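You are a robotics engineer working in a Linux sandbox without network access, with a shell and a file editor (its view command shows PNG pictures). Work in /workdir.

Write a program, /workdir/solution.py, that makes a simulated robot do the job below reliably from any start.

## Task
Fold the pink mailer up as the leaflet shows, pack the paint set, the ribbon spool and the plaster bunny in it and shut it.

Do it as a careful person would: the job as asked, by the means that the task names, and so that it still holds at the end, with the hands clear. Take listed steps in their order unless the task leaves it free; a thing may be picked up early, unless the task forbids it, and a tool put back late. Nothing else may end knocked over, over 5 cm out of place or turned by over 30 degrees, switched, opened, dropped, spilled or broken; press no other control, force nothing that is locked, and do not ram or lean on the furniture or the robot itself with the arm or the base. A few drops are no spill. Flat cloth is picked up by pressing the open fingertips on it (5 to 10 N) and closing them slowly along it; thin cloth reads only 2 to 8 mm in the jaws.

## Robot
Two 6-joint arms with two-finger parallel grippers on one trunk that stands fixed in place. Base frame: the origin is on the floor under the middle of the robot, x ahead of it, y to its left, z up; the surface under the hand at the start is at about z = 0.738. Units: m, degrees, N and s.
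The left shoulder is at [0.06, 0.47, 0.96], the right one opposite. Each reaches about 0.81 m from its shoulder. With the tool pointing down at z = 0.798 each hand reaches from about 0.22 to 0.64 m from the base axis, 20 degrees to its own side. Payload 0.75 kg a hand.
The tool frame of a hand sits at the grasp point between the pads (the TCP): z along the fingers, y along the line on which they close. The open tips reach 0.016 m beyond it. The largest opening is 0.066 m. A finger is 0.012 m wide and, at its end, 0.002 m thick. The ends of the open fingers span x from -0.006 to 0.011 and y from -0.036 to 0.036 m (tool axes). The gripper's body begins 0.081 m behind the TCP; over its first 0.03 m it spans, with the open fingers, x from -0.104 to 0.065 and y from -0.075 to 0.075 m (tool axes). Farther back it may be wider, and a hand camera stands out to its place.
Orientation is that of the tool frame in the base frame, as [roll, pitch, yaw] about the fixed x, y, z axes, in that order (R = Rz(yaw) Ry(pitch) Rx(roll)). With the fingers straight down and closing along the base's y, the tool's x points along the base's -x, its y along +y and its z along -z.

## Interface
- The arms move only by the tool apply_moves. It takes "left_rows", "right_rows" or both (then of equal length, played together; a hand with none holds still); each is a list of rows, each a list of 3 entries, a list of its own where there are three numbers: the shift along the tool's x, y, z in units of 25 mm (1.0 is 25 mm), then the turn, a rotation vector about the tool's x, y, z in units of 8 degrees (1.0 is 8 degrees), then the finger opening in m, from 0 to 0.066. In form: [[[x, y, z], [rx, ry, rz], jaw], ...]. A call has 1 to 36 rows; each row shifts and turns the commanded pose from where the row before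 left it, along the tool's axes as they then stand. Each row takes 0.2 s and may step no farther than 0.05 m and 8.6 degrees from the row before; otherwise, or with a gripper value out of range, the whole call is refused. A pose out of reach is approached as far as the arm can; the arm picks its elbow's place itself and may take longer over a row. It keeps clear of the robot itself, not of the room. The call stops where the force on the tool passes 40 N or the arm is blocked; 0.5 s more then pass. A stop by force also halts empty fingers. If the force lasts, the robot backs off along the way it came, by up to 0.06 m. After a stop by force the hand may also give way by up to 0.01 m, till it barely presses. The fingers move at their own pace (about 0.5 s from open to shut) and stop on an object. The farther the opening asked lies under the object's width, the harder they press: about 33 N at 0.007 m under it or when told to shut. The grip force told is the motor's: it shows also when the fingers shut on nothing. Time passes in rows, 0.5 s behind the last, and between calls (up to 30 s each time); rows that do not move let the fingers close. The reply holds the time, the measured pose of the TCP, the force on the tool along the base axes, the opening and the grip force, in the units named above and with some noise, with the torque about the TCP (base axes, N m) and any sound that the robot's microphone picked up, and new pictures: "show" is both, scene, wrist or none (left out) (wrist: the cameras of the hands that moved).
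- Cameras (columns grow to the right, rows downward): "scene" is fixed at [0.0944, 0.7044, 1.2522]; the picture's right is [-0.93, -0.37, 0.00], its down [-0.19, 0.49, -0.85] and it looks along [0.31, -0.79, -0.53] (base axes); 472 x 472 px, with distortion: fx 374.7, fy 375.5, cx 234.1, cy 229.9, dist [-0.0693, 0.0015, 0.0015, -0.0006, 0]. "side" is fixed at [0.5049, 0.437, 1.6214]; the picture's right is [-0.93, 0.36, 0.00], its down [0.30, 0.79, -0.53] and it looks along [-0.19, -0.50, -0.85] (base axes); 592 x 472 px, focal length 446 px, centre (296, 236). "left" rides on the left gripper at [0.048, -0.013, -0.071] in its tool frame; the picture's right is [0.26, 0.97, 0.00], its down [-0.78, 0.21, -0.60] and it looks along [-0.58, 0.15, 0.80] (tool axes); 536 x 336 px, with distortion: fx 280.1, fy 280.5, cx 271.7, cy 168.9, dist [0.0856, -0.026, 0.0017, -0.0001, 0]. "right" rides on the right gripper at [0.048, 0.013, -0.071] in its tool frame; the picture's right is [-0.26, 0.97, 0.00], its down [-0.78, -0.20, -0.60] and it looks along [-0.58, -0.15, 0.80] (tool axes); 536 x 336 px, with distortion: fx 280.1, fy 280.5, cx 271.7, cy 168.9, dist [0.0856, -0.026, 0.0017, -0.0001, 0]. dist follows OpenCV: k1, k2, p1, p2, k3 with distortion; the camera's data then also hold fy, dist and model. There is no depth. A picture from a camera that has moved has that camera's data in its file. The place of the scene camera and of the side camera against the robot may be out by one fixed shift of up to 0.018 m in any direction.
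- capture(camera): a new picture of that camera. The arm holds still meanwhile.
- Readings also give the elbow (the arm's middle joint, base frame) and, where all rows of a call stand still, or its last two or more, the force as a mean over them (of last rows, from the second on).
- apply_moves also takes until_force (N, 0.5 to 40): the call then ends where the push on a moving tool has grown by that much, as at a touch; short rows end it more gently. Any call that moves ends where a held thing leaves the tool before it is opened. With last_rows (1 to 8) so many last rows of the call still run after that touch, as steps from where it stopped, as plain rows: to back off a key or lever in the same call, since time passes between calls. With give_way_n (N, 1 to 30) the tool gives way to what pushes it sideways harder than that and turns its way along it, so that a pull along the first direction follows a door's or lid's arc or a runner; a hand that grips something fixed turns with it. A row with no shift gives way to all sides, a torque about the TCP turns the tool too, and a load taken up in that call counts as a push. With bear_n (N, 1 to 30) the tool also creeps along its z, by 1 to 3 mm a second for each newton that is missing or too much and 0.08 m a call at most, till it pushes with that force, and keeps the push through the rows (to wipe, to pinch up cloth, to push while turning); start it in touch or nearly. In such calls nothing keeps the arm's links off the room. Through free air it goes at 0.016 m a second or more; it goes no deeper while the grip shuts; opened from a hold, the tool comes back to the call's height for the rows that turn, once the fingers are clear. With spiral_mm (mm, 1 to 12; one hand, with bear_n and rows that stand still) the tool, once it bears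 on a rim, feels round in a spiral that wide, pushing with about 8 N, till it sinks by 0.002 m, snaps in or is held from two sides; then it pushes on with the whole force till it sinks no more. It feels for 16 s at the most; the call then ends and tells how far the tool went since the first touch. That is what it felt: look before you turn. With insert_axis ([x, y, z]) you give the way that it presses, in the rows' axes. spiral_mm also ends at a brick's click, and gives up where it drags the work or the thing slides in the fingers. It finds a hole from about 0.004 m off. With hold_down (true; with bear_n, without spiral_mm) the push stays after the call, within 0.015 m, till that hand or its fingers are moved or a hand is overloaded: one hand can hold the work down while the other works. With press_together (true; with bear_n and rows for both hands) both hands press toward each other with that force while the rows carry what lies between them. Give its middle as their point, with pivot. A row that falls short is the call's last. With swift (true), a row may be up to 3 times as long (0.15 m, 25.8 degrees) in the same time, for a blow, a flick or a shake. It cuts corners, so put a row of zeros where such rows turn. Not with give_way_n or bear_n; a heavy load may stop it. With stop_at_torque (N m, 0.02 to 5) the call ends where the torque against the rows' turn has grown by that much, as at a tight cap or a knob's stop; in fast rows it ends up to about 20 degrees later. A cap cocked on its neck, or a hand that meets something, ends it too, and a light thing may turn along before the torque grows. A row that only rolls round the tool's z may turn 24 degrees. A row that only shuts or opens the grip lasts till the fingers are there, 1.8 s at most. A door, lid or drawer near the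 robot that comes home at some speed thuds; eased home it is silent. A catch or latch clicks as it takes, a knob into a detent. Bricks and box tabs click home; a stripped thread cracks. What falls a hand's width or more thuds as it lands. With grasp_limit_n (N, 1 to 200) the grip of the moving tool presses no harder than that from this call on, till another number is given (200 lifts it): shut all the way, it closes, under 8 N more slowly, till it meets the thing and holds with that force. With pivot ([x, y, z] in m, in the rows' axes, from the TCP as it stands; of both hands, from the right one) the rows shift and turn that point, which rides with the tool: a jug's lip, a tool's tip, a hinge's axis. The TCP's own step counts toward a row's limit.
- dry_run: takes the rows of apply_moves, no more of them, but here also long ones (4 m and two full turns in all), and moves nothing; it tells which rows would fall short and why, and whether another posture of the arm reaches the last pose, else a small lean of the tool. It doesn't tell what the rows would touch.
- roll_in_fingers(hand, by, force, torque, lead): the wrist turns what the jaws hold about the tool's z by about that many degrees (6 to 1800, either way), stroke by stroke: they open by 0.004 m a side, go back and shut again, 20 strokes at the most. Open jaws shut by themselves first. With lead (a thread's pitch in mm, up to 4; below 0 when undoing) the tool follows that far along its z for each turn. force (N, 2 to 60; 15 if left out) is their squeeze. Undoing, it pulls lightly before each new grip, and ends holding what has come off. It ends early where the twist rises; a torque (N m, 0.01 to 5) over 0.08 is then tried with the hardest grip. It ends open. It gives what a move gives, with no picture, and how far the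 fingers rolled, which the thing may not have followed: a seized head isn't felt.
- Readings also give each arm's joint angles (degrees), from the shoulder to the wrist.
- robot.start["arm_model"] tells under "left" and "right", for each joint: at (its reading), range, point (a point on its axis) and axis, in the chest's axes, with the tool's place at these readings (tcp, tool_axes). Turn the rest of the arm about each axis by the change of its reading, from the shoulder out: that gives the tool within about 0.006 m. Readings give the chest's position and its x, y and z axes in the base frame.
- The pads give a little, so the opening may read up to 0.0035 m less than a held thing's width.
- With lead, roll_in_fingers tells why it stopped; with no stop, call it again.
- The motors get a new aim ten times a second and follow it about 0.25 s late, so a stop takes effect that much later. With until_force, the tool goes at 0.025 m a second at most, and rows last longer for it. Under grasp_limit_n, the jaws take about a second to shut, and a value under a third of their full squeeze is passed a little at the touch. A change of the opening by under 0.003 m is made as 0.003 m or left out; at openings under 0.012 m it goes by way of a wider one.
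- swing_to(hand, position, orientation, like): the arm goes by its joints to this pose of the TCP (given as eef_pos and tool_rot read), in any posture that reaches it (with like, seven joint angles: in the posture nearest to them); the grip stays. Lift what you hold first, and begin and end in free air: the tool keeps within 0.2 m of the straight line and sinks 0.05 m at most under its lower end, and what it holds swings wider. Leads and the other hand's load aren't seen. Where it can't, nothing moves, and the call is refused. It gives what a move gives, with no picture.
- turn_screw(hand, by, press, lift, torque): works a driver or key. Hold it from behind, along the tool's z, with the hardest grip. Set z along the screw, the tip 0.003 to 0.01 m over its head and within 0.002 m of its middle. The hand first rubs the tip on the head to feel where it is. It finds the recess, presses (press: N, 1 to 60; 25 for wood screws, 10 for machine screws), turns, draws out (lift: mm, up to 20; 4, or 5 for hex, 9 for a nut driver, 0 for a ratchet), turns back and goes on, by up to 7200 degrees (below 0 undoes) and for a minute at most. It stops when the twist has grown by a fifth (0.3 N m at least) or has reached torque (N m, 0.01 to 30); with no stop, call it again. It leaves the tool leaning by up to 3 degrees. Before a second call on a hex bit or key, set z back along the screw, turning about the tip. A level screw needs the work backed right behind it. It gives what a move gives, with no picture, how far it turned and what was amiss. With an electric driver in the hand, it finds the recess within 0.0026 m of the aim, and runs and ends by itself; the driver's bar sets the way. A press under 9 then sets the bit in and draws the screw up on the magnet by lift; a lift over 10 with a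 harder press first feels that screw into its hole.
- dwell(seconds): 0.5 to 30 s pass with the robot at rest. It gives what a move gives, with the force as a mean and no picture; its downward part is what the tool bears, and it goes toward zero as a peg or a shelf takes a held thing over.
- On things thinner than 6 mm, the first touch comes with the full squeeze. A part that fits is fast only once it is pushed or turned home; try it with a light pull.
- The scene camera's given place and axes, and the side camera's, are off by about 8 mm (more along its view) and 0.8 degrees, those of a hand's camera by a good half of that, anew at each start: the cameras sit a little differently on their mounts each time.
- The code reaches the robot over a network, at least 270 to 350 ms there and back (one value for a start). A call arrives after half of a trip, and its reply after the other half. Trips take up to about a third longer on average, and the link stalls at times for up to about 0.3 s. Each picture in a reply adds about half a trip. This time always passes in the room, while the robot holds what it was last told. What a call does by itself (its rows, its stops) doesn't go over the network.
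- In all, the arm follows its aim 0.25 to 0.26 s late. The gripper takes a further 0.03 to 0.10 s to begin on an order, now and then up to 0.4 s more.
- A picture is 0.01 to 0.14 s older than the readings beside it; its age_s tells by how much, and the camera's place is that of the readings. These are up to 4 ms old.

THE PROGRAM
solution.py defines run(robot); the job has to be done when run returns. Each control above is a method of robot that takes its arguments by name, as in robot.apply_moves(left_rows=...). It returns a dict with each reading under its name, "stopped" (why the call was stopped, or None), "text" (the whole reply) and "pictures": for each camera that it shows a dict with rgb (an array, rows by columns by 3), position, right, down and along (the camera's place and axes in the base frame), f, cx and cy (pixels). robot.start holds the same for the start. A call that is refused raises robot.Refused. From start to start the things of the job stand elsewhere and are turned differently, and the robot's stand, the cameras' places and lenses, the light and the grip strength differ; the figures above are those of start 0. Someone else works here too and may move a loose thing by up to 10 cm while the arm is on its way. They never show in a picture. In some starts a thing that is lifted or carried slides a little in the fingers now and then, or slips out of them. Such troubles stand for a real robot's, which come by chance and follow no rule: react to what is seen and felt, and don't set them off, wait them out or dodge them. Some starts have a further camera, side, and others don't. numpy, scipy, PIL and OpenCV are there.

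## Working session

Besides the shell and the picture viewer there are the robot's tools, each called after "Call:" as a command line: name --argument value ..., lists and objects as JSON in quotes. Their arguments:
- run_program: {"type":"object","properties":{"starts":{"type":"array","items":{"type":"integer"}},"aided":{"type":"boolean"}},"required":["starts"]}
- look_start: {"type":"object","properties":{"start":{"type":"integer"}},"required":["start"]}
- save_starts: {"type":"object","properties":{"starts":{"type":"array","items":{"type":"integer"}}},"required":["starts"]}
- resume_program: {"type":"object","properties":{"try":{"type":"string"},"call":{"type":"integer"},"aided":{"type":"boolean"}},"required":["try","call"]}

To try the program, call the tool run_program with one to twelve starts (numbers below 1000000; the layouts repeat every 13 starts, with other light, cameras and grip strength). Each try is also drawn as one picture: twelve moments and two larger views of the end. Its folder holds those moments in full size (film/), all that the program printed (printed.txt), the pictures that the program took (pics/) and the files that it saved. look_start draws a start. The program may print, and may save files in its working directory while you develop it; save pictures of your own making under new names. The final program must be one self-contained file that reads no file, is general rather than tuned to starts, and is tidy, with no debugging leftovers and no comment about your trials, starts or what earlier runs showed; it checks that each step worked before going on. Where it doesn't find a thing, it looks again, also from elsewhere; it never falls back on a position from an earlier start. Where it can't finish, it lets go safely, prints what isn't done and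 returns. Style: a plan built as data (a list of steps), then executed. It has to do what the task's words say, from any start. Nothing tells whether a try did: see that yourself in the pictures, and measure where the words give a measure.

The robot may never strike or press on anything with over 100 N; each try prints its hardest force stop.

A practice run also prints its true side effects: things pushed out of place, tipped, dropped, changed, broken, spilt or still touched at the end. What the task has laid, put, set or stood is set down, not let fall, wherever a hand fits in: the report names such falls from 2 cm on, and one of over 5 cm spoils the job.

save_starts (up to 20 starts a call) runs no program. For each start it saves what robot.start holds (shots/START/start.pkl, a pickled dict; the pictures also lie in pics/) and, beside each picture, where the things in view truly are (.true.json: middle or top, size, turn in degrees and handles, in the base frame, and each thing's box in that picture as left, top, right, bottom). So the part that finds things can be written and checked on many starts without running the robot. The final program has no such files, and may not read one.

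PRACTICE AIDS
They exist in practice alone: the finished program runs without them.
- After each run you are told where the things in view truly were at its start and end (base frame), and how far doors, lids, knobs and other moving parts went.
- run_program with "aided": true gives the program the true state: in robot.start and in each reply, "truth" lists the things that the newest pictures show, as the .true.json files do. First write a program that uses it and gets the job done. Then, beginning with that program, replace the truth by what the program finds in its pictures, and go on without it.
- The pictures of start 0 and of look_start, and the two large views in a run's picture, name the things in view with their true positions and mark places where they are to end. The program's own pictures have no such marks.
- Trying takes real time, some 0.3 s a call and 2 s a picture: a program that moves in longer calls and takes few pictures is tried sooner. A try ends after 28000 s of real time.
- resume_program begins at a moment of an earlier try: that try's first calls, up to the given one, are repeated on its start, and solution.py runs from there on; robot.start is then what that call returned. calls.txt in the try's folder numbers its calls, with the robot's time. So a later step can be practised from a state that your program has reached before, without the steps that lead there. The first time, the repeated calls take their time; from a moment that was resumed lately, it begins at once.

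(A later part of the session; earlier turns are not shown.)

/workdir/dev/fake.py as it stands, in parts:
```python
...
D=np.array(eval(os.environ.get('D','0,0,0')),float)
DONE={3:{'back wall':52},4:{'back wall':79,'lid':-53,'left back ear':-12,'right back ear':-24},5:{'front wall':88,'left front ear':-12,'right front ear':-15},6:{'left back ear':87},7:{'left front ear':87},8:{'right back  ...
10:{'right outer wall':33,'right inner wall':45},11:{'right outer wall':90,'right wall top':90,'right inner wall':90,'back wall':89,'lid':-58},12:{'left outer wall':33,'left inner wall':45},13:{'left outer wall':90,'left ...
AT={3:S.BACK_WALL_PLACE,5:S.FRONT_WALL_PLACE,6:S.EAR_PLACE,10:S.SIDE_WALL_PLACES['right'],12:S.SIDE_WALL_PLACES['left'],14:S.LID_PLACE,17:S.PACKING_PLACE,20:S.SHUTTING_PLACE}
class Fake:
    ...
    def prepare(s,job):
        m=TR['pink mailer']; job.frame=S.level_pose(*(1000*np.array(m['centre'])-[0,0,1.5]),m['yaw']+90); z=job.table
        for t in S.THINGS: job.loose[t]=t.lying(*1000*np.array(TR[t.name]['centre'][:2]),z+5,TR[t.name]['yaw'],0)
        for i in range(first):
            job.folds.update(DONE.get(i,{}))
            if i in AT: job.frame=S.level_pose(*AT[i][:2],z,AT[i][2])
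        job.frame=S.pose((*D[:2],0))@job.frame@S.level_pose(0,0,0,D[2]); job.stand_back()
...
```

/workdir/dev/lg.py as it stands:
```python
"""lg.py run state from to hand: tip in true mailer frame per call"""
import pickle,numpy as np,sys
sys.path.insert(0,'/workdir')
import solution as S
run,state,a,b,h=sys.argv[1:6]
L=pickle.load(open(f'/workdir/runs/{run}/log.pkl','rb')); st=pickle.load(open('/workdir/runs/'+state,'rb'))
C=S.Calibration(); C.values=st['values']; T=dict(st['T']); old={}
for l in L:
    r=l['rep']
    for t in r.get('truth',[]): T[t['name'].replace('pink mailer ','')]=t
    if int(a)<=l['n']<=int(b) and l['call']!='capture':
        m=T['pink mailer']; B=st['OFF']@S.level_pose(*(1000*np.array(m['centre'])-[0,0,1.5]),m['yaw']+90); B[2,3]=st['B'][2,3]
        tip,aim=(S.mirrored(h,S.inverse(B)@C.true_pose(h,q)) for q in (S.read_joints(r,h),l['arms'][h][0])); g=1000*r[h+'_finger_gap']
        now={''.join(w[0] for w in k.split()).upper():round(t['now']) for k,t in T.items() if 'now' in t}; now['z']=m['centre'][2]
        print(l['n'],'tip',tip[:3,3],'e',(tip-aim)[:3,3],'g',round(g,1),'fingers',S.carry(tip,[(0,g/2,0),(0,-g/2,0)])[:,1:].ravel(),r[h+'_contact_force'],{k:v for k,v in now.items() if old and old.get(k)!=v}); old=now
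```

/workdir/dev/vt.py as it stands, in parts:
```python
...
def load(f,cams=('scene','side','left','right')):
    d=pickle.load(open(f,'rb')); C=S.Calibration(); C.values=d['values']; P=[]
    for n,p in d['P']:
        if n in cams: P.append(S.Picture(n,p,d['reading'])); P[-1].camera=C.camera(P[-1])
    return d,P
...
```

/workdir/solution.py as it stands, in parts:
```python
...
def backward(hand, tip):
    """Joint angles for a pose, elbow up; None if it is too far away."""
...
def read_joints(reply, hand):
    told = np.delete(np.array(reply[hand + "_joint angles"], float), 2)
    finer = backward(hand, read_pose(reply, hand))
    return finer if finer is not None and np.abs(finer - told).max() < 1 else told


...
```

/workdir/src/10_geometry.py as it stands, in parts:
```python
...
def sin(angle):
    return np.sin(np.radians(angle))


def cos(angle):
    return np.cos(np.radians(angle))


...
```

```bash
cd /workdir && cat > dev/tab.py <<'E'
"""tab.py run side [from to]: place of the inner wall's edge per call"""
import pickle,numpy as np,sys
run,side=sys.argv[1:3]; a,b=(map(int,sys.argv[3:5]) if len(sys.argv)>3 else (0,9999))
L=pickle.load(open(f'/workdir/runs/{run}/log.pkl','rb')); T={}; old=None
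for l in L:
    r=l['rep']
    for t in r.get('truth',[]): T[t['name'].replace('pink mailer ','')]=t
    try: O,A,B,BW,FW,BE,FE=(T[k]['now'] for k in (side+' outer wall',side+' wall top',side+' inner wall','back wall','front wall',side+' back ear',side+' front ear'))
    except KeyError: continue
    d=lambda x: np.array([np.cos(np.radians(x)),np.sin(np.radians(x))])
    e=np.array([93.3,1.5])+69*d(O)+6.7*d(O+A)+68.2*d(O+A+B)
    if A>45 and B>85 and a<=l['n']<=b and (O,A,B)!=old:
        print(l['n'],f"t{r['t']:.1f} O{O:.1f} A{A:.1f} B{B:.1f} edge {e[0]:.1f},{e[1]:.1f} BW{BW:.1f} FW{FW:.1f} ears {BE:.1f},{FE:.1f} g{1000*r[side+'_finger_gap']:.1f}",'CLICK' if 'click' in r['text'] else '') if 't' in r else None
        if A>85: break
    old=O,A,B
E
for x in "050_start9 left" "052_start9 right" "052_start9 left" "054_start11 right" "054_start11 left" "054_start0 right" "061_start9 right 456 480"  "061_start6 right 478 500"; do echo "# $x"; python3 dev/tab.py $x; done
```

```text
# 050_start9 left
218 t557.0 O90.4 A59.8 B119.8 edge 87.0,5.6 BW81.8 FW87.8 ears 90.0,89.9 g8.0 
219 t558.9 O90.0 A60.3 B115.2 edge 82.1,5.8 BW81.9 FW87.8 ears 89.6,89.6 g11.2 
220 t561.9 O90.0 A60.4 B115.2 edge 82.2,5.8 BW82.0 FW87.8 ears 89.6,89.6 g10.9 
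221 t565.0 O90.0 A62.4 B113.7 edge 82.7,5.6 BW82.1 FW87.8 ears 89.6,89.6 g10.9 
222 t568.1 O89.9 A66.4 B110.5 edge 83.5,5.1 BW82.4 FW87.8 ears 89.5,89.6 g10.6 
223 t571.1 O89.8 A69.5 B107.7 edge 83.7,4.8 BW82.7 FW87.8 ears 89.5,89.5 g10.6 
224 t574.3 O89.8 A69.6 B107.5 edge 83.6,4.8 BW82.7 FW87.8 ears 89.5,89.5 g10.6 
225 t577.4 O89.8 A69.7 B107.5 edge 83.7,4.7 BW82.8 FW87.8 ears 89.5,89.5 g10.6 
227 t580.3 O89.9 A71.2 B108.9 edge 87.1,4.5 BW82.8 FW87.2 ears 89.6,89.6 g8.6 
228 t584.2 O89.9 A71.4 B108.7 edge 87.1,4.4 BW82.9 FW87.2 ears 89.6,89.6 g8.6 
229 t585.9 O90.0 A80.0 B99.3 edge 85.9,3.5 BW83.3 FW87.6 ears 89.6,89.6 g30.4 CLICK
230 t587.8 O89.7 A80.5 B98.8 edge 85.9,3.4 BW87.7 FW88.0 ears 89.5,89.5 g30.4 
# 052_start9 right
217 t548.6 O90.3 A45.8 B122.0 edge 74.0,8.4 BW80.6 FW86.7 ears 89.8,89.8 g13.1 
218 t551.8 O90.4 A55.5 B122.3 edge 85.1,6.1 BW81.2 FW86.8 ears 90.0,90.0 g8.6 
219 t553.3 O89.9 A57.3 B110.9 edge 73.7,7.4 BW81.5 FW86.8 ears 89.5,89.6 g14.1 
220 t554.8 O90.0 A62.2 B110.5 edge 78.7,6.0 BW81.8 FW86.8 ears 89.6,89.6 g12.2 
221 t557.9 O89.5 A72.1 B101.7 edge 79.6,4.9 BW82.4 FW86.8 ears 89.6,89.5 g12.2 
222 t561.0 O89.7 A69.6 B106.8 edge 82.8,4.8 BW82.5 FW86.8 ears 89.7,89.5 g9.9 
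223 t562.5 O89.7 A70.2 B107.3 edge 84.0,4.7 BW82.6 FW86.8 ears 89.7,89.5 g13.8 
225 t567.1 O89.7 A70.3 B107.1 edge 83.9,4.7 BW82.7 FW86.8 ears 89.6,89.5 g11.5 
226 t570.4 O90.0 A69.7 B110.3 edge 87.0,4.6 BW82.7 FW86.8 ears 89.7,89.6 g8.6 
227 t572.0 O89.9 A81.0 B98.9 edge 86.6,3.4 BW83.2 FW86.8 ears 89.5,89.6 g14.4 CLICK
228 t573.7 O89.6 A86.5 B93.8 edge 87.0,2.8 BW83.9 FW88.0 ears 89.5,89.5 g35.5 
# 052_start9 left
256 t642.9 O90.4 A46.6 B126.6 edge 80.3,7.3 BW87.8 FW87.9 ears 90.0,90.0 g10.6 
257 t644.6 O90.4 A51.5 B124.3 edge 83.0,6.6 BW87.8 FW88.0 ears 90.0,90.0 g9.6 
258 t646.1 O90.4 A56.9 B122.3 edge 86.7,5.9 BW88.0 FW88.0 ears 90.0,90.0 g8.0 
259 t654.4 O90.4 A58.6 B120.9 edge 87.0,5.7 BW88.1 FW88.0 ears 89.9,89.9 g8.0 
260 t656.6 O90.4 A58.7 B120.8 edge 87.0,5.7 BW88.1 FW88.0 ears 89.9,89.9 g8.0 
261 t657.9 O90.4 A58.8 B120.8 edge 87.1,5.7 BW88.1 FW88.0 ears 89.9,89.9 g8.0 
262 t659.2 O90.4 A58.8 B120.7 edge 86.9,5.7 BW88.1 FW88.0 ears 89.9,89.9 g8.0 
264 t662.1 O90.4 A59.1 B120.4 edge 86.9,5.7 BW88.1 FW88.0 ears 89.9,89.9 g8.0 
265 t663.6 O90.0 A66.7 B107.3 edge 80.0,5.3 BW88.1 FW88.0 ears 89.6,89.6 g12.5 
266 t666.9 O89.8 A69.4 B108.5 edge 84.5,4.7 BW88.1 FW88.0 ears 89.6,89.6 g9.6 
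267 t670.2 O89.9 A73.3 B106.9 edge 87.1,4.2 BW87.8 FW87.8 ears 89.6,89.6 g8.3 
268 t671.9 O89.6 A90.4 B90.0 edge 87.1,2.3 BW88.6 FW88.7 ears 89.5,89.5 g14.4 CLICK
# 054_start11 right
260 t561.6 O90.4 A55.9 B122.3 edge 85.6,6.0 BW81.0 FW87.5 ears 90.0,89.5 g8.4 
261 t563.1 O90.4 A57.8 B121.5 edge 86.8,5.8 BW81.2 FW87.5 ears 90.0,89.5 g8.1 
262 t564.2 O90.4 A58.4 B121.0 edge 86.8,5.8 BW81.3 FW87.5 ears 90.0,89.5 g8.1 
263 t565.9 O90.4 A59.2 B120.4 edge 87.0,5.7 BW81.5 FW87.5 ears 90.0,89.5 g8.1 
264 t567.4 O90.0 A57.9 B115.7 edge 80.0,6.3 BW81.7 FW87.5 ears 89.6,89.5 g12.3 
265 t570.6 O89.7 A65.7 B109.3 edge 81.3,5.4 BW82.2 FW87.5 ears 89.5,89.5 g11.8 
266 t573.9 O90.0 A69.6 B110.4 edge 87.0,4.6 BW82.6 FW87.2 ears 89.8,89.5 g8.4 
267 t575.6 O89.8 A69.6 B109.0 edge 85.4,4.7 BW82.7 FW87.2 ears 89.5,89.5 g14.3 
268 t577.1 O89.9 A69.5 B109.1 edge 85.4,4.7 BW82.7 FW87.2 ears 89.6,89.5 g11.5 
270 t583.5 O90.0 A68.5 B111.5 edge 87.1,4.8 BW82.8 FW86.3 ears 89.6,89.5 g8.1 
271 t585.0 O89.8 A69.7 B109.2 edge 85.7,4.7 BW82.8 FW86.3 ears 89.5,89.5 g14.3 
273 t589.6 O89.8 A69.7 B109.1 edge 85.6,4.7 BW82.8 FW86.3 ears 89.5,89.5 g11.2 
274 t592.9 O90.0 A68.0 B112.0 edge 87.1,4.8 BW82.8 FW86.0 ears 89.6,89.5 g8.1 
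275 t594.6 O89.9 A79.7 B99.6 edge 85.9,3.5 BW83.2 FW86.0 ears 89.5,89.5 g14.3 
276 t596.2 O89.6 A94.3 B86.0 edge 87.0,1.8 BW87.7 FW88.4 ears 89.5,89.5 g36.1 CLICK
# 054_start11 left
314 t673.6 O90.5 A48.2 B126.8 edge 82.3,6.9 BW87.8 FW88.1 ears 90.0,90.0 g9.5 
315 t674.6 O90.5 A55.8 B123.2 edge 86.5,6.0 BW87.8 FW88.2 ears 90.0,90.0 g8.1 
316 t676.4 O90.4 A58.3 B121.2 edge 87.0,5.8 BW87.8 FW88.2 ears 89.9,89.9 g7.8 
317 t678.0 O90.4 A58.4 B121.1 edge 87.0,5.8 BW88.1 FW88.2 ears 89.9,89.9 g7.8 
322 t688.4 O90.4 A58.8 B120.8 edge 87.1,5.7 BW88.1 FW88.2 ears 89.9,89.9 g7.8 
323 t689.9 O90.4 A58.8 B120.7 edge 86.9,5.7 BW88.1 FW88.2 ears 89.9,89.9 g7.8 
325 t692.2 O90.4 A58.9 B120.7 edge 87.1,5.7 BW88.1 FW88.2 ears 89.9,89.9 g7.8 
326 t693.9 O90.4 A59.5 B120.0 edge 86.9,5.7 BW88.1 FW88.2 ears 89.9,89.9 g8.1 
327 t695.6 O89.7 A66.1 B108.3 edge 80.5,5.4 BW88.1 FW88.2 ears 89.9,89.9 g12.3 
328 t698.9 O89.6 A70.8 B104.1 edge 80.9,4.9 BW88.1 FW88.2 ears 89.9,89.9 g12.3 
329 t702.5 O89.9 A71.5 B108.7 edge 87.2,4.4 BW87.4 FW87.4 ears 89.9,89.9 g8.4 
330 t704.0 O89.7 A84.3 B96.0 edge 87.0,3.0 BW88.7 FW88.9 ears 89.9,89.9 g14.3 CLICK
331 t705.6 O89.6 A84.9 B95.5 edge 87.1,2.9 BW88.8 FW89.0 ears 89.9,89.9 g36.4 
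332 t708.1 O89.6 A84.3 B95.0 edge 85.8,3.0 BW86.6 FW89.2 ears 89.9,89.9 g36.4 
333 t710.1 O89.6 A83.8 B95.6 edge 85.9,3.1 BW88.8 FW89.2 ears 89.9,89.9 g36.4 
# 054_start0 right
263 t560.4 O90.3 A46.3 B124.2 edge 77.2,7.8 BW80.1 FW87.2 ears 89.9,89.5 g11.0 
264 t561.9 O90.4 A49.1 B123.8 edge 79.8,7.1 BW80.4 FW87.2 ears 89.9,89.5 g9.9 
265 t563.1 O90.4 A51.8 B123.6 edge 82.5,6.6 BW80.7 FW87.2 ears 90.0,89.5 g9.0 
266 t564.4 O90.4 A54.3 B123.3 edge 85.0,6.2 BW80.9 FW87.2 ears 90.0,89.5 g8.4 
267 t566.1 O90.4 A56.2 B122.3 edge 85.9,6.0 BW81.2 FW87.2 ears 90.0,89.5 g8.1 
268 t567.5 O90.3 A46.7 B121.8 edge 74.8,8.2 BW81.0 FW87.2 ears 89.9,89.5 g13.3 
269 t570.8 O90.3 A47.3 B121.9 edge 75.6,8.0 BW81.1 FW87.2 ears 90.0,89.5 g13.0 
270 t573.9 O90.4 A57.1 B122.1 edge 86.7,5.9 BW81.3 FW87.3 ears 90.0,89.5 g8.1 
271 t576.0 O90.3 A51.2 B121.8 edge 79.7,6.9 BW81.3 FW87.3 ears 89.9,89.5 g13.3 
272 t577.5 O90.3 A51.3 B121.8 edge 79.8,6.9 BW81.3 FW87.3 ears 89.9,89.5 g13.3 
273 t580.5 O90.3 A53.0 B121.6 edge 81.5,6.6 BW81.4 FW87.3 ears 89.9,89.5 g13.3 
274 t583.8 O90.4 A58.3 B121.2 edge 87.0,5.8 BW81.5 FW87.3 ears 90.0,89.5 g10.1 
275 t585.3 O90.3 A51.5 B122.1 edge 80.4,6.8 BW81.5 FW87.3 ears 89.9,89.5 g13.6 
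276 t586.7 O90.3 A52.5 B121.6 edge 80.9,6.7 BW81.5 FW87.3 ears 89.9,89.5 g13.6 
277 t589.8 O90.3 A53.4 B121.5 edge 81.8,6.5 BW81.5 FW87.3 ears 89.9,89.5 g13.6 
278 t593.0 O90.4 A58.2 B121.3 edge 87.0,5.8 BW81.6 FW87.3 ears 90.0,89.5 g10.7 
279 t594.7 O90.3 A51.4 B121.3 edge 79.4,7.0 BW81.5 FW87.3 ears 89.9,89.5 g14.5 
# 061_start9 right 456 480
456 t938.0 O90.3 A50.0 B123.3 edge 80.2,7.0 BW80.7 FW88.3 ears 89.9,89.5 g10.2 
457 t940.4 O90.4 A52.2 B123.3 edge 82.6,6.5 BW81.1 FW88.0 ears 90.0,89.5 g9.6 
458 t943.7 O90.2 A56.9 B118.5 edge 82.2,6.1 BW81.5 FW87.9 ears 89.8,89.5 g10.6 
459 t947.0 O90.4 A59.7 B119.9 edge 87.0,5.6 BW81.8 FW87.9 ears 90.0,89.5 g8.0 
460 t948.9 O89.9 A64.9 B105.8 edge 76.2,6.1 BW82.1 FW87.8 ears 89.5,89.5 g14.4 
461 t950.4 O89.8 A66.7 B106.4 edge 79.0,5.5 BW82.3 FW87.8 ears 89.5,89.5 g12.2 
462 t953.4 O89.5 A72.3 B101.2 edge 79.2,4.9 BW82.6 FW87.8 ears 89.5,89.5 g12.2 
463 t956.5 O89.6 A71.0 B103.8 edge 80.8,4.8 BW82.6 FW87.7 ears 89.6,89.5 g10.6 
464 t958.4 O89.6 A71.2 B103.8 edge 81.0,4.8 BW82.6 FW87.7 ears 89.5,89.5 g14.4 
465 t959.9 O89.6 A71.3 B103.7 edge 81.0,4.8 BW82.6 FW87.7 ears 89.5,89.5 g11.8 
466 t963.0 O89.6 A71.0 B103.8 edge 80.8,4.8 BW82.6 FW87.7 ears 89.5,89.5 g11.8 
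467 t966.1 O89.7 A69.7 B106.7 edge 82.8,4.8 BW82.6 FW87.7 ears 89.6,89.5 g9.9 
468 t967.8 O89.7 A70.2 B106.2 edge 82.7,4.8 BW82.6 FW87.7 ears 89.5,89.5 g13.8 
469 t969.2 O89.7 A69.8 B106.6 edge 82.7,4.8 BW82.6 FW87.7 ears 89.6,89.5 g11.2 
471 t975.6 O89.9 A70.5 B109.6 edge 87.1,4.5 BW82.8 FW86.9 ears 89.7,89.5 g8.6 
472 t977.1 O89.8 A69.8 B109.1 edge 85.7,4.7 BW82.8 FW86.9 ears 89.5,89.5 g13.4 
473 t978.6 O89.8 A69.8 B109.0 edge 85.6,4.7 BW82.8 FW86.9 ears 89.5,89.5 g13.4 
475 t985.0 O89.9 A69.4 B109.5 edge 85.7,4.7 BW82.8 FW86.9 ears 89.6,89.5 g9.0 
476 t986.5 O89.9 A69.7 B109.2 edge 85.7,4.7 BW82.8 FW86.9 ears 89.5,89.5 g13.8 
477 t988.0 O89.9 A69.7 B109.1 edge 85.6,4.7 BW82.8 FW86.9 ears 89.5,89.5 g13.8 
479 t994.3 O89.9 A69.4 B109.5 edge 85.7,4.7 BW82.7 FW86.9 ears 89.6,89.5 g9.0 
480 t995.9 O89.9 A69.6 B109.2 edge 85.6,4.7 BW82.8 FW86.9 ears 89.5,89.5 g13.8 
# 061_start6 right 478 500
478 t921.5 O89.6 A49.0 B114.2 edge 68.6,9.8 BW79.9 FW88.3 ears 89.4,89.5 g14.4 
479 t925.2 O90.4 A54.2 B123.2 edge 84.7,6.2 BW81.0 FW88.3 ears 90.0,89.5 g8.3 
480 t927.0 O89.7 A57.5 B111.2 edge 74.3,7.3 BW81.4 FW88.3 ears 89.5,89.5 g13.1 
481 t928.7 O89.7 A59.9 B111.6 edge 77.4,6.5 BW81.8 FW88.2 ears 89.5,89.5 g12.2 
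482 t930.0 O89.7 A59.5 B111.5 edge 76.9,6.6 BW81.8 FW88.2 ears 89.5,89.5 g12.5 
483 t933.0 O89.7 A59.2 B111.5 edge 76.6,6.7 BW81.8 FW88.2 ears 89.5,89.5 g12.5 
484 t940.8 O90.4 A60.1 B119.5 edge 87.0,5.6 BW82.0 FW88.2 ears 90.0,89.5 g8.3 
485 t943.0 O89.6 A57.8 B107.9 edge 70.8,8.1 BW81.5 FW88.2 ears 89.5,89.5 g14.7 
486 t944.4 O89.8 A57.9 B113.9 edge 77.9,6.6 BW81.6 FW88.2 ears 89.5,89.5 g11.8 
487 t947.4 O89.9 A57.8 B114.2 edge 78.1,6.6 BW81.7 FW88.2 ears 89.5,89.5 g11.5 
488 t950.4 O90.4 A59.1 B120.5 edge 87.0,5.7 BW81.8 FW88.2 ears 90.0,89.5 g8.0 
489 t952.2 O89.7 A56.3 B112.5 edge 74.5,7.4 BW81.4 FW88.1 ears 89.5,89.5 g12.8 
490 t953.6 O89.7 A56.2 B112.6 edge 74.5,7.4 BW81.4 FW88.1 ears 89.5,89.5 g12.8 
492 t964.5 O90.4 A58.5 B120.5 edge 86.4,5.8 BW81.8 FW88.1 ears 90.0,89.5 g8.3 
493 t966.5 O89.5 A56.4 B107.6 edge 69.0,8.9 BW81.4 FW88.1 ears 89.4,89.5 g15.0 
494 t968.0 O90.1 A54.3 B113.3 edge 73.2,7.8 BW81.5 FW88.0 ears 89.7,89.5 g13.4 
495 t969.2 O90.1 A54.2 B117.7 edge 78.2,6.9 BW81.5 FW88.0 ears 89.6,89.5 g11.5 
497 t975.5 O90.4 A58.3 B121.1 edge 86.9,5.8 BW81.7 FW88.1 ears 90.0,89.5 g8.0 
498 t977.1 O89.8 A55.2 B114.2 edge 75.3,7.4 BW81.6 FW88.0 ears 89.5,89.5 g14.4 
499 t978.5 O89.9 A55.2 B115.3 edge 76.6,7.1 BW81.6 FW88.0 ears 89.5,89.5 g12.2 
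```

```bash
cd /workdir && python3 - <<'E'
import pickle,numpy as np
import solution as S
np.set_printoptions(precision=2,suppress=True,linewidth=200)
L=pickle.load(open('runs/061_start9/log.pkl','rb'))
for l in L:
    if l['n'] in (440,441,442,443,452,460,472,488):
        r=l['rep']; aim,sense,cmd=l['arms']['right']; q=S.read_joints(r,'right')
        print(l['n'],'q',q,'aim-q',aim-q,'cmd-q',S.backward('right',cmd)-q,'sense',sense, r['right_contact_force'],r['right_ft_torque'],r['right_grasp_force'])
        if l['n']==442: print(r['text'][:1500])
L=pickle.load(open('runs/052_start9/log.pkl','rb'))
for l in L:
    if l['n'] in range(208,231) and l['call']!='capture':
        r=l['rep']; aim,sense,cmd=l['arms']['right']; q=S.read_joints(r,'right')
        print(l['n'],'aim-q',aim-q,'cmd-q',S.backward('right',cmd)-q,'sense',sense, r['right_contact_force'],r['right_finger_gap'],r['right_grasp_force'])
E
```

```text
440 q [ 24.41  29.88 112.31  70.75  41.37 -33.8 ] aim-q [-0.03  0.01 -0.05 -0.16  0.14  0.48] cmd-q [ 0.03 -0.62 -0.55  0.08  0.09  0.09] sense [ 1.  1. -1.  1. -1. -1.] [-5.7, -3.8, 3.9] [0.01, 0.07, 0.06] 0.1
441 q [ 36.3   34.82  99.1   66.62  36.5  -16.92] aim-q [ 0.44  0.13 -0.07  0.8  -0.11 -0.24] cmd-q [ 0.5  -0.5  -0.58  0.8  -0.16 -0.4 ] sense [ 1.  1. -1. -1. -1.  1.] [-6.9, -6.7, 3.2] [0.12, -0.02, 0.02] 0.0
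442 q [50.72 49.42 61.04 -1.46 66.62 50.93] aim-q [-0.31  0.65  0.89 -0.16  0.13 -0.01] cmd-q [-0.66 -1.15  1.05 -0.16  0.08 -0.4 ] sense [-1. -1.  1. -1. -1. -1.] [8.1, 11.9, 3.8] [0.04, 0.25, -0.17] 23.5
t: 913.5
left_eef_pos: [0.3224, 0.0888, 0.7989]
left_tool_rot: [-178.6, -29.5, -91.5]
left_contact_force: [1.6, -0.2, 10.8]
left_ft_torque: [0.12, 0.12, -0.03]
left_finger_gap: 0.0019
left_grasp_force: 25.1
left_joint angles: [47.4, 26.9, 0.0, 112.4, 48.8, 25.7, 94.3]
left_elbow: [0.1881, 0.3312, 1.2001]
right_eef_pos: [0.4169, -0.0411, 0.8056]
right_tool_rot: [178.6, 2.9, -179.7]
right_contact_force: [8.1, 11.9, 3.8]
right_ft_torque: [0.04, 0.25, -0.17]
right_finger_gap: 0.0256
right_grasp_force: 23.5
right_joint angles: [50.7, 49.4, 0.0, 61.1, -1.4, 66.6, 50.9]
right_elbow: [0.229, -0.264, 1.11]
right joints allow a turn about the tool's z of: [120.0, -220.0]
chest position: [-0.0001, 0.0001, 0.9602]
chest axes: [[1.0, 0.0, 0.0002], [0.0, 1.0, -0.0001], [-0.0002, 0.0001, 1.0]]
443 q [50.7  49.36 61.15 -1.46 66.57 50.91] aim-q [-0.29  0.71  0.78 -0.16  0.18  0.01] cmd-q [-0.64 -1.09  0.95 -0.16  0.13 -0.38] sense [-1. -1.  1. -1. -1. -1.] [6.5, 11.8, 4.8] [0.16, 0.07, -0.18] 21.6
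452 q [50.38 48.84 62.24 -1.55 66.43 50.54] aim-q [ 0.03  1.23 -0.31 -0.07  0.32  0.37] cmd-q [-0.32 -0.57 -0.15 -0.07  0.27 -0.01] sense [-1. -1.  1. -1. -1. -1.] [-3.9, -2.9, 3.6] [0.04, -0.03, -0.05] 25.2
460 q [50.24 48.91 62.19 -1.82 66.71 50.52] aim-q [ 0.17  1.16 -0.26  0.2   0.04  0.4 ] cmd-q [-0.19 -0.64 -0.1   0.2  -0.    0.01] sense [-1. -1.  1. -1. -1. -1.] [-3.5, -3.9, 0.0] [-0.01, -0.07, -0.04] 0.9
472 q [50.06 48.78 62.58 -2.07 66.25 50.34] aim-q [ 0.34  1.29 -0.65  0.45  0.5   0.57] cmd-q [-0.01 -0.51 -0.49  0.45  0.45  0.19] sense [-1. -1.  1. -1. -1. -1.] [3.6, 2.8, 0.3] [-0.04, 0.12, 0.03] 0.1
488 q [50.1  48.82 62.52 -1.82 66.47 50.38] aim-q [ 0.31  1.25 -0.59  0.2   0.28  0.54] cmd-q [-0.04 -0.55 -0.42  0.2   0.23  0.15] sense [-1. -1.  1. -1. -1. -1.] [-3.3, -3.6, -0.7] [0.01, -0.08, -0.01] 0.0
208 aim-q [-0.46  1.28 -0.13 -0.3   0.33  0.21] cmd-q [-0.63 -0.81 -0.17 -0.06  0.19 -0.36] sense [-1. -1.  1. -1. -1. -1.] [3.9, 6.4, 3.3] 0.024 21.9
209 aim-q [-0.29  1.31 -0.21 -0.34  0.1   0.49] cmd-q [-0.45 -0.77 -0.26 -0.1  -0.04 -0.07] sense [-1. -1.  1. -1. -1. -1.] [4.7, 7.5, 5.8] 0.0198 21.8
210 aim-q [-0.25  1.34 -0.26 -0.34  0.12  0.53] cmd-q [-0.41 -0.75 -0.3  -0.1  -0.01 -0.04] sense [-1. -1.  1. -1. -1. -1.] [4.1, 7.2, 4.9] 0.0189 19.3
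211 aim-q [-0.2   1.38 -0.33 -0.41  0.24  0.71] cmd-q [-0.36 -0.71 -0.38 -0.18  0.1   0.15] sense [-1. -1.  1. -1. -1. -1.] [4.7, 7.3, 4.6] 0.0186 18.8
212 aim-q [-0.19  1.39 -0.37 -0.41  0.25  0.72] cmd-q [-0.35 -0.69 -0.41 -0.18  0.12  0.15] sense [-1. -1.  1. -1. -1. -1.] [4.3, 7.6, 5.0] 0.0186 18.8
213 aim-q [-0.12  1.35 -0.27 -0.49  0.14  0.72] cmd-q [-0.28 -0.74 -0.32 -0.26  0.01  0.15] sense [-1. -1.  1. -1. -1. -1.] [4.1, 4.1, 4.8] 0.0166 24.3
214 aim-q [-0.11  1.35 -0.28 -0.5   0.15  0.73] cmd-q [-0.27 -0.74 -0.33 -0.26  0.01  0.17] sense [-1. -1.  1. -1. -1. -1.] [4.1, 5.7, 5.0] 0.016 22.4
215 aim-q [-0.02  1.34 -0.35 -0.43  0.14  0.69] cmd-q [-0.18 -0.74 -0.39 -0.19  0.01  0.13] sense [-1. -1.  1. -1. -1. -1.] [4.1, 4.4, 4.2] 0.015 20.1
216 aim-q [-0.02  1.39 -0.45 -0.27  0.19  0.53] cmd-q [-0.18 -0.7  -0.5  -0.03  0.06 -0.03] sense [-1. -1.  1. -1. -1. -1.] [6.4, 7.4, 6.2] 0.0144 12.2
217 aim-q [ 0.01  1.4  -0.56  0.08 -0.1   0.33] cmd-q [-0.15 -0.68 -0.61  0.32 -0.24 -0.23] sense [-1. -1.  1. -1. -1. -1.] [-7.1, -8.6, 0.5] 0.0131 6.6
218 aim-q [ 0.17  1.41 -0.58  0.12 -0.44  0.48] cmd-q [ 0.01 -0.68 -0.63  0.35 -0.57 -0.08] sense [-1. -1.  1. -1. -1. -1.] [-7.8, -9.5, 2.4] 0.0086 21.1
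219 aim-q [ 0.14  1.33 -0.39 -0.16 -0.25  0.55] cmd-q [-0.02 -0.76 -0.44  0.08 -0.38 -0.01] sense [-1. -1.  1. -1. -1. -1.] [-8.2, -10.7, 1.8] 0.0141 1.4
220 aim-q [ 0.17  1.27 -0.37 -0.09 -0.28  0.56] cmd-q [ 0.01 -0.82 -0.42  0.15 -0.41 -0.01] sense [-1. -1.  1. -1. -1. -1.] [-9.1, -11.0, 1.9] 0.0122 1.3
221 aim-q [ 0.25  1.32 -0.44 -0.17 -0.34  0.56] cmd-q [ 0.09 -0.76 -0.49  0.06 -0.47 -0.  ] sense [-1. -1.  1. -1. -1. -1.] [-8.1, -11.6, 0.8] 0.0122 1.5
222 aim-q [ 0.22  1.32 -0.45  0.06 -0.26  0.56] cmd-q [ 0.06 -0.77 -0.5   0.29 -0.39 -0.01] sense [-1. -1.  1. -1. -1. -1.] [3.7, 3.3, 4.8] 0.0099 21.2
223 aim-q [ 0.22  1.32 -0.45 -0.08 -0.11  0.5 ] cmd-q [ 0.06 -0.77 -0.5   0.16 -0.24 -0.06] sense [-1. -1.  1. -1. -1. -1.] [-4.0, -5.2, 1.4] 0.0138 0.1
224 aim-q [ 0.22  1.32 -0.45 -0.08 -0.11  0.5 ] cmd-q [ 0.06 -0.77 -0.5   0.16 -0.24 -0.06] sense [-1. -1.  1. -1. -1. -1.] [-2.8, -4.4, 1.5] 0.0138 0.1
225 aim-q [ 0.33  1.32 -0.55 -0.16 -0.08  0.53] cmd-q [ 0.17 -0.77 -0.6   0.08 -0.21 -0.03] sense [-1. -1.  1. -1. -1. -1.] [2.6, 2.0, 2.7] 0.0115 1.2
226 aim-q [ 0.4   1.32 -0.56 -0.09 -0.15  0.58] cmd-q [ 0.23 -0.76 -0.61  0.15 -0.28  0.01] sense [-1. -1.  1. -1. -1. -1.] [-0.4, -1.1, 4.9] 0.0086 24.7
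227 aim-q [ 0.38  1.35 -0.64 -0.3   0.15  0.64] cmd-q [ 0.22 -0.74 -0.69 -0.06  0.01  0.07] sense [-1. -1.  1. -1. -1. -1.] [-7.4, -8.0, 1.7] 0.0144 0.0
228 aim-q [ 0.28  1.32 -0.6   0.01  0.1   0.33] cmd-q [ 0.12 -0.76 -0.65  0.25 -0.03 -0.24] sense [-1. -1.  1. -1. -1. -1.] [-4.7, -6.1, 0.9] 0.0355 0.1
229 aim-q [ 0.28  1.32 -0.6   0.01  0.1   0.33] cmd-q [ 0.12 -0.76 -0.65  0.25 -0.03 -0.24] sense [-1. -1.  1. -1. -1. -1.] [-4.8, -6.5, 2.4] 0.0355 0.0
230 aim-q [ 0.25 -0.21 -0.3  -0.09 -0.01  0.38] cmd-q [ 0.09 -2.3  -0.97  0.15  0.12 -0.19] sense [-1. -1. -1. -1.  1. -1.] [0.6, 1.8, -4.9] 0.0355 0.2
```

```bash
cd /workdir && ls runs/061_start9/pics | grep png | tail -32 | tr '\n' ' '; cat tmp/mont.py; sed -n 440,452p runs/061_start9/calls.txt | cut -c1-200
```

```text
429_scene.png 430_side.png 431_left.png 432_right.png 455_scene.png 456_side.png 457_left.png 458_right.png 461_scene.png 462_side.png 463_left.png 464_right.png 468_scene.png 469_side.png 470_left.png 471_right.png 480_scene.png 481_side.png 482_left.png 483_right.png 533_scene.png 534_side.png 535_left.png 536_right.png 544_scene.png 545_side.png 546_left.png 547_right.png 555_scene.png 556_side.png 557_left.png 558_right.png import sys
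from PIL import Image, ImageDraw
def mont(files,out,cols=4,scale=1.0,labels=None):
    ims=[Image.open(f).convert('RGB') if isinstance(f,str) else Image.fromarray(f) for f in files]
    w=int(max(i.width for i in ims)*scale);h=int(max(i.height for i in ims)*scale)
    rows=(len(ims)+cols-1)//cols
    M=Image.new('RGB',(w*cols,h*rows))
    for k,i in enumerate(ims):
        i=i.resize((int(i.width*scale),int(i.height*scale)),Image.LANCZOS)
        d=ImageDraw.Draw(i); d.text((3,3),labels[k] if labels else (files[k].split('/')[-1] if isinstance(files[k],str) else str(k)),fill=(0,255,0))
        M.paste(i,((k%cols)*w,(k//cols)*h))
    M.save(out)
if __name__=='__main__':
    mont(sys.argv[4:],sys.argv[1],int(sys.argv[2]),float(sys.argv[3]))
440 906.5 s apply_moves
441 909.2 s apply_moves
442 913.5 s apply_moves
443 914.9 s apply_moves
444 916.2 s apply_moves
445 917.9 s apply_moves
446 919.4 s apply_moves
447 919.8 s capture
448 920.3 s capture
449 920.9 s capture
450 921.5 s capture
451 930.9 s apply_moves
452 932.4 s apply_moves
```

```bash
cd /workdir && python3 dev/lg.py 061_start9 061_start9/state_10.pkl 487 494 left | cut -c1-170; echo;  python3 dev/lg.py 061_start6 061_start6/state_10.pkl 470 514 left | cut -c1-150 | awk 'NR<14||NR>38'; echo; ls runs/054_start0/*.pkl;  python3 dev/lg.py 054_start0 054_start0/$(ls runs/054_start0 | grep state | head -1) 262 280 left | cut -c1-150
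```

```text
487 tip [-34.1 -89.2  75.8] e [ 1.4 -1.9 -1.5] g 1.9 fingers [-89.2  76.5 -89.1  75.1] [-0.8, 1.2, 26.1] {}
488 tip [-34.1 -89.2  75.8] e [ 1.4 -1.9 -1.5] g 1.9 fingers [-89.2  76.5 -89.1  75.1] [-1.0, 1.8, 24.2] {'RIW': 109, 'RWT': 70}
489 tip [-34.1 -89.2  75.8] e [ 1.4 -1.9 -1.5] g 1.9 fingers [-89.2  76.5 -89.1  75.1] [-1.3, 2.6, 25.1] {'RIW': 110, 'RWT': 69}
490 tip [-20.2 -88.7  93.1] e [ 18.   12.  -16.9] g 6.1 fingers [-88.8  95.4 -88.7  90.8] [11.6, -18.3, -16.0] {'RIW': 118, 'RWT': 62, 'z': 0.753}
491 tip [-11.4 -93.6 123.5] e [  18.1 -268.5 -109.8] g 5.8 fingers [-93.  125.7 -94.1 121.4] [-1.6, 8.0, 1.1] {'RIW': 119, 'RWT': 61, 'z': 0.787}
492 tip [-21.3 -92.5 121.6] e [-4.8 -7.2 -1.9] g 20.8 fingers [-91.7 129.4 -93.3 113.9] [-0.4, -2.6, -8.0] {'RIW': 118, 'RWT': 62, 'z': 0.782}
493 tip [ -5.  -93.1 147. ] e [ 12.7   4.5 -14.7] g 21.1 fingers [-92.6 154.8 -93.7 139.2] [10.6, -20.2, -21.5] {'z': 0.804}
494 tip [-19.4 -87.  172.5] e [-4.4 -4.  10.9] g 20.2 fingers [-88.6 180.2 -85.5 164.9] [-3.1, 0.2, -0.1] {'BW': 82, 'ROW': 74, 'RBE': 86, 'L': -56, 'RIW': 76, 'RWT': 38,

470 tip [-55.  -33.8  89. ] e [-14.9  55.2  -0.3] g 6.7 fingers [-33.8  91.5 -33.8  86.5] [-3.6, 10.1, 2.4] {}
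471 tip [-38.5 -87.4  86. ] e [ 1.6  1.5 -3.2] g 6.7 fingers [-87.4  88.6 -87.4  83.5] [-1.9, 12.1, 1.2] {'RWT': 35, 'RIW': 117, 'RBE': 90, 'z': 0.747
472 tip [-33.2 -89.3  80.8] e [ 0.9 -0.4 -1.5] g 6.7 fingers [-89.3  83.3 -89.3  78.3] [-2.6, 11.8, 3.1] {'RBE': 89}
473 tip [-33.3 -90.8  80.3] e [ 0.8 -0.9 -1.9] g 6.4 fingers [-90.8  82.7 -90.8  77.9] [2.9, -8.8, -1.4] {'RWT': 37, 'BW': 78}
474 tip [-34.5 -89.4  80.6] e [-0.3  0.5 -1.6] g 6.7 fingers [-89.5  83.2 -89.3  78.1] [3.0, -8.2, -3.7] {'RWT': 38, 'RBE': 90}
475 tip [-34.5 -90.3  80.5] e [-0.4 -0.4 -1.7] g 6.7 fingers [-90.3  83.1 -90.2  78. ] [3.5, -14.2, -4.2] {'RWT': 39, 'RIW': 118}
476 tip [-35.6 -90.6  78.5] e [-0.4 -0.7  1.2] g 5.1 fingers [-90.6  80.4 -90.6  76.5] [-0.9, 0.8, 16.9] {'RWT': 42, 'RIW': 117, 'BW': 79, 'z': 0.748}
477 tip [-35.6 -90.5  78.4] e [-0.4 -0.6  1.1] g 5.1 fingers [-90.5  80.3 -90.5  76.4] [-2.3, 3.2, 16.4] {'RWT': 44, 'RIW': 116, 'RBE': 89}
478 tip [-36.1 -91.   77.7] e [-0.4 -1.7  0.4] g 3.8 fingers [-91.   79.1 -90.9  76.3] [1.0, -6.4, 25.8] {'RWT': 49, 'RIW': 114, 'BW': 80, 'z': 0.749}
479 tip [-35.9 -89.2  77.3] e [-0.2 -1.   0. ] g 3.8 fingers [-89.3  78.7 -89.2  75.8] [-1.2, 0.2, 24.9] {'RWT': 54, 'RIW': 123, 'BW': 81, 'RBE': 90, 
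480 tip [-35.7 -89.9  77.6] e [-0.1 -1.6  0.3] g 4.2 fingers [-89.9  79.2 -89.9  76. ] [-0.6, -0.5, 23.8] {'RWT': 58, 'RIW': 111}
481 tip [-35.1 -89.5  78.2] e [ 0.6 -1.3  1. ] g 6.4 fingers [-89.6  80.6 -89.5  75.8] [-1.9, 3.8, 2.5] {'RWT': 60, 'RIW': 112, 'BW': 82, 'z': 0.749}
482 tip [-35.  -89.3  78.2] e [ 0.7 -1.   0.9] g 6.4 fingers [-89.4  80.6 -89.3  75.8] [-1.1, 4.1, 2.6] {'z': 0.748}
508 tip [-36.6 -88.7  78.7] e [3.1 0.5 1.4] g 6.4 fingers [-88.8  81.1 -88.7  76.3] [-0.7, 2.5, 0.5] {}
509 tip [-36.1 -89.2  78.7] e [3.5 1.1 1.4] g 6.7 fingers [-89.2  81.2 -89.2  76.1] [-0.7, 3.7, 0.3] {'RWT': 58, 'RIW': 121, 'z': 0.749}
510 tip [-34.7 -89.3  78.8] e [3.4 0.7 1.5] g 6.4 fingers [-89.3  81.2 -89.3  76.4] [-0.5, 3.5, 0.9] {'RWT': 55, 'RIW': 113, 'z': 0.747}
511 tip [-36.1 -89.4  78.7] e [3.6 0.8 1.4] g 6.7 fingers [-89.5  81.2 -89.4  76.2] [-0.8, 3.8, -0.4] {'RWT': 58, 'RIW': 121, 'z': 0.75}
512 tip [-16.7 -90.9 103.9] e [33.2  2.3 -8.7] g 6.7 fingers [-90.9 106.5 -90.9 101.2] [-1.0, 5.0, 1.0] {'RWT': 59, 'z': 0.769}
513 tip [-16.4 -90.3 106.9] e [2.9 0.3 3. ] g 20.8 fingers [-90.1 115.  -90.4  98.7] [3.5, -8.0, -5.2] {'RIW': 120, 'L': -55, 'z': 0.767}
514 tip [-10.5 -91.9 115.9] e [ 21.8  13.  -23.8] g 20.8 fingers [-92.  124.  -91.9 107.9] [-0.6, 3.9, 0.2] {'z': 0.776}

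runs/054_start0/log.pkl
runs/054_start0/shot_105.pkl
runs/054_start0/shot_114.pkl
runs/054_start0/shot_138.pkl
runs/054_start0/shot_162.pkl
runs/054_start0/shot_173.pkl
runs/054_start0/shot_199.pkl
runs/054_start0/shot_207.pkl
runs/054_start0/shot_231.pkl
runs/054_start0/shot_258.pkl
runs/054_start0/shot_283.pkl
runs/054_start0/shot_294.pkl
runs/054_start0/shot_320.pkl
runs/054_start0/shot_347.pkl
runs/054_start0/shot_352.pkl
runs/054_start0/shot_39.pkl
runs/054_start0/shot_67.pkl
runs/054_start0/shot_79.pkl
runs/054_start0/state_back.pkl
runs/054_start0/state_cal.pkl
runs/054_start0/state_ears.pkl
runs/054_start0/state_front.pkl
runs/054_start0/state_left.pkl
runs/054_start0/state_right.pkl
runs/054_start0/state_rleft.pkl
runs/054_start0/state_rright.pkl
runs/054_start0/state_walls.pkl
263 tip [-57.8 -34.2 101.6] e [-16.8  57.8  12.3] g 5.5 fingers [-34.2 103.6 -34.2  99.5] [-2.8, 9.9, 2.2] {}
264 tip [-45.  -90.1  84.7] e [-3.   1.9 -4.6] g 5.5 fingers [-90.2  86.8 -90.1  82.7] [-3.8, 13.4, 2.7] {'RWT': 49}
265 tip [-38.  -90.8  78.6] e [-2.   1.2 -3.7] g 5.2 fingers [-90.8  80.5 -90.8  76.6] [-3.8, 12.2, 3.8] {'BW': 81, 'RWT': 52}
266 tip [-36.  -93.4  81.1] e [ 0.1 -0.4 -1.2] g 5.5 fingers [-93.4  83.2 -93.4  79. ] [-1.5, 1.8, -3.2] {'RIW': 123, 'RWT': 54, 'z': 0.742}
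267 tip [-38.4 -96.5  74.1] e [-0.3 -3.5 -3.1] g 4.6 fingers [-96.6  75.8 -96.5  72.4] [0.5, -4.4, 8.5] {'RIW': 122, 'RWT': 56, 'z': 0.74}
268 tip [-38.  -99.   71.4] e [-0.6 -2.2 -5.9] g 4.6 fingers [-98.9  73.1 -99.1  69.7] [-0.9, -1.8, 9.7] {'RWT': 47}
269 tip [ -38.2 -101.3   65.8] e [ -2.6  -3.8 -11.4] g 3.8 fingers [-101.2   67.2 -101.4   64.4] [1.2, -5.8, 14.4] {}
270 tip [ -40.2 -102.1   64.9] e [ -3.2  -4.1 -12.3] g 3.8 fingers [-102.1   66.3 -102.2   63.5] [0.3, -6.3, 14.4] {'RWT': 57, 'z': 0.741}
271 tip [ -43.1 -102.7   42.4] e [-10.4   3.5 -34.9] g 5.5 fingers [-102.3   44.4 -103.    40.4] [0.2, -2.5, 3.5] {'RWT': 51, 'z': 0.74}
272 tip [ -43.1 -102.7   42.4] e [-10.4   3.5 -34.9] g 5.5 fingers [-102.3   44.4 -103.    40.4] [-0.6, -3.0, 2.8] {}
273 tip [ -42.5 -102.6   38.2] e [-11.6   5.1 -39. ] g 5.5 fingers [-102.2   40.2 -103.    36.2] [-0.4, 2.4, 3.6] {'RWT': 53}
274 tip [ -44.7 -104.3   38.2] e [-11.9   5.  -39. ] g 5.5 fingers [-104.    40.2 -104.6   36.2] [-1.4, 0.7, 4.3] {'BW': 82, 'RIW': 121, 'RWT': 58, 'z
275 tip [ -40.9 -102.8   36.7] e [-12.2   5.4 -40.6] g 5.5 fingers [-102.4   38.7 -103.2   34.7] [-1.5, -0.2, 2.6] {'RIW': 122, 'RWT': 52, 'z': 0.741}
276 tip [ -40.8 -102.7   36.7] e [-12.1   5.4 -40.6] g 5.5 fingers [-102.4   38.7 -103.1   34.7] [-0.5, 0.7, 2.4] {}
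277 tip [ -43.7 -102.9   33.1] e [-14.    6.5 -44.1] g 5.5 fingers [-102.5   35.1 -103.4   31.2] [-0.4, -2.3, 2.9] {'RWT': 53, 'z': 0.74}
278 tip [ -45.  -105.1   32.9] e [-14.3   5.7 -44.3] g 5.5 fingers [-104.8   34.9 -105.4   31. ] [-1.1, -2.9, 3.7] {'RIW': 121, 'RWT': 58, 'z': 0.742}
279 tip [ -42.7 -103.4   31.7] e [-14.4   6.7 -45.5] g 5.5 fingers [-103.1   33.7 -103.8   29.8] [-1.1, -2.6, 2.0] {'L': -57, 'RWT': 51, 'z': 0.74}
280 tip [ -41.8 -104.3   31.6] e [-14.5   6.6 -45.6] g 5.5 fingers [-103.9   33.6 -104.7   29.7] [-0.3, -1.8, 2.1] {'BW': 81, 'L': -56, 'RBE': 89, 'RI
```

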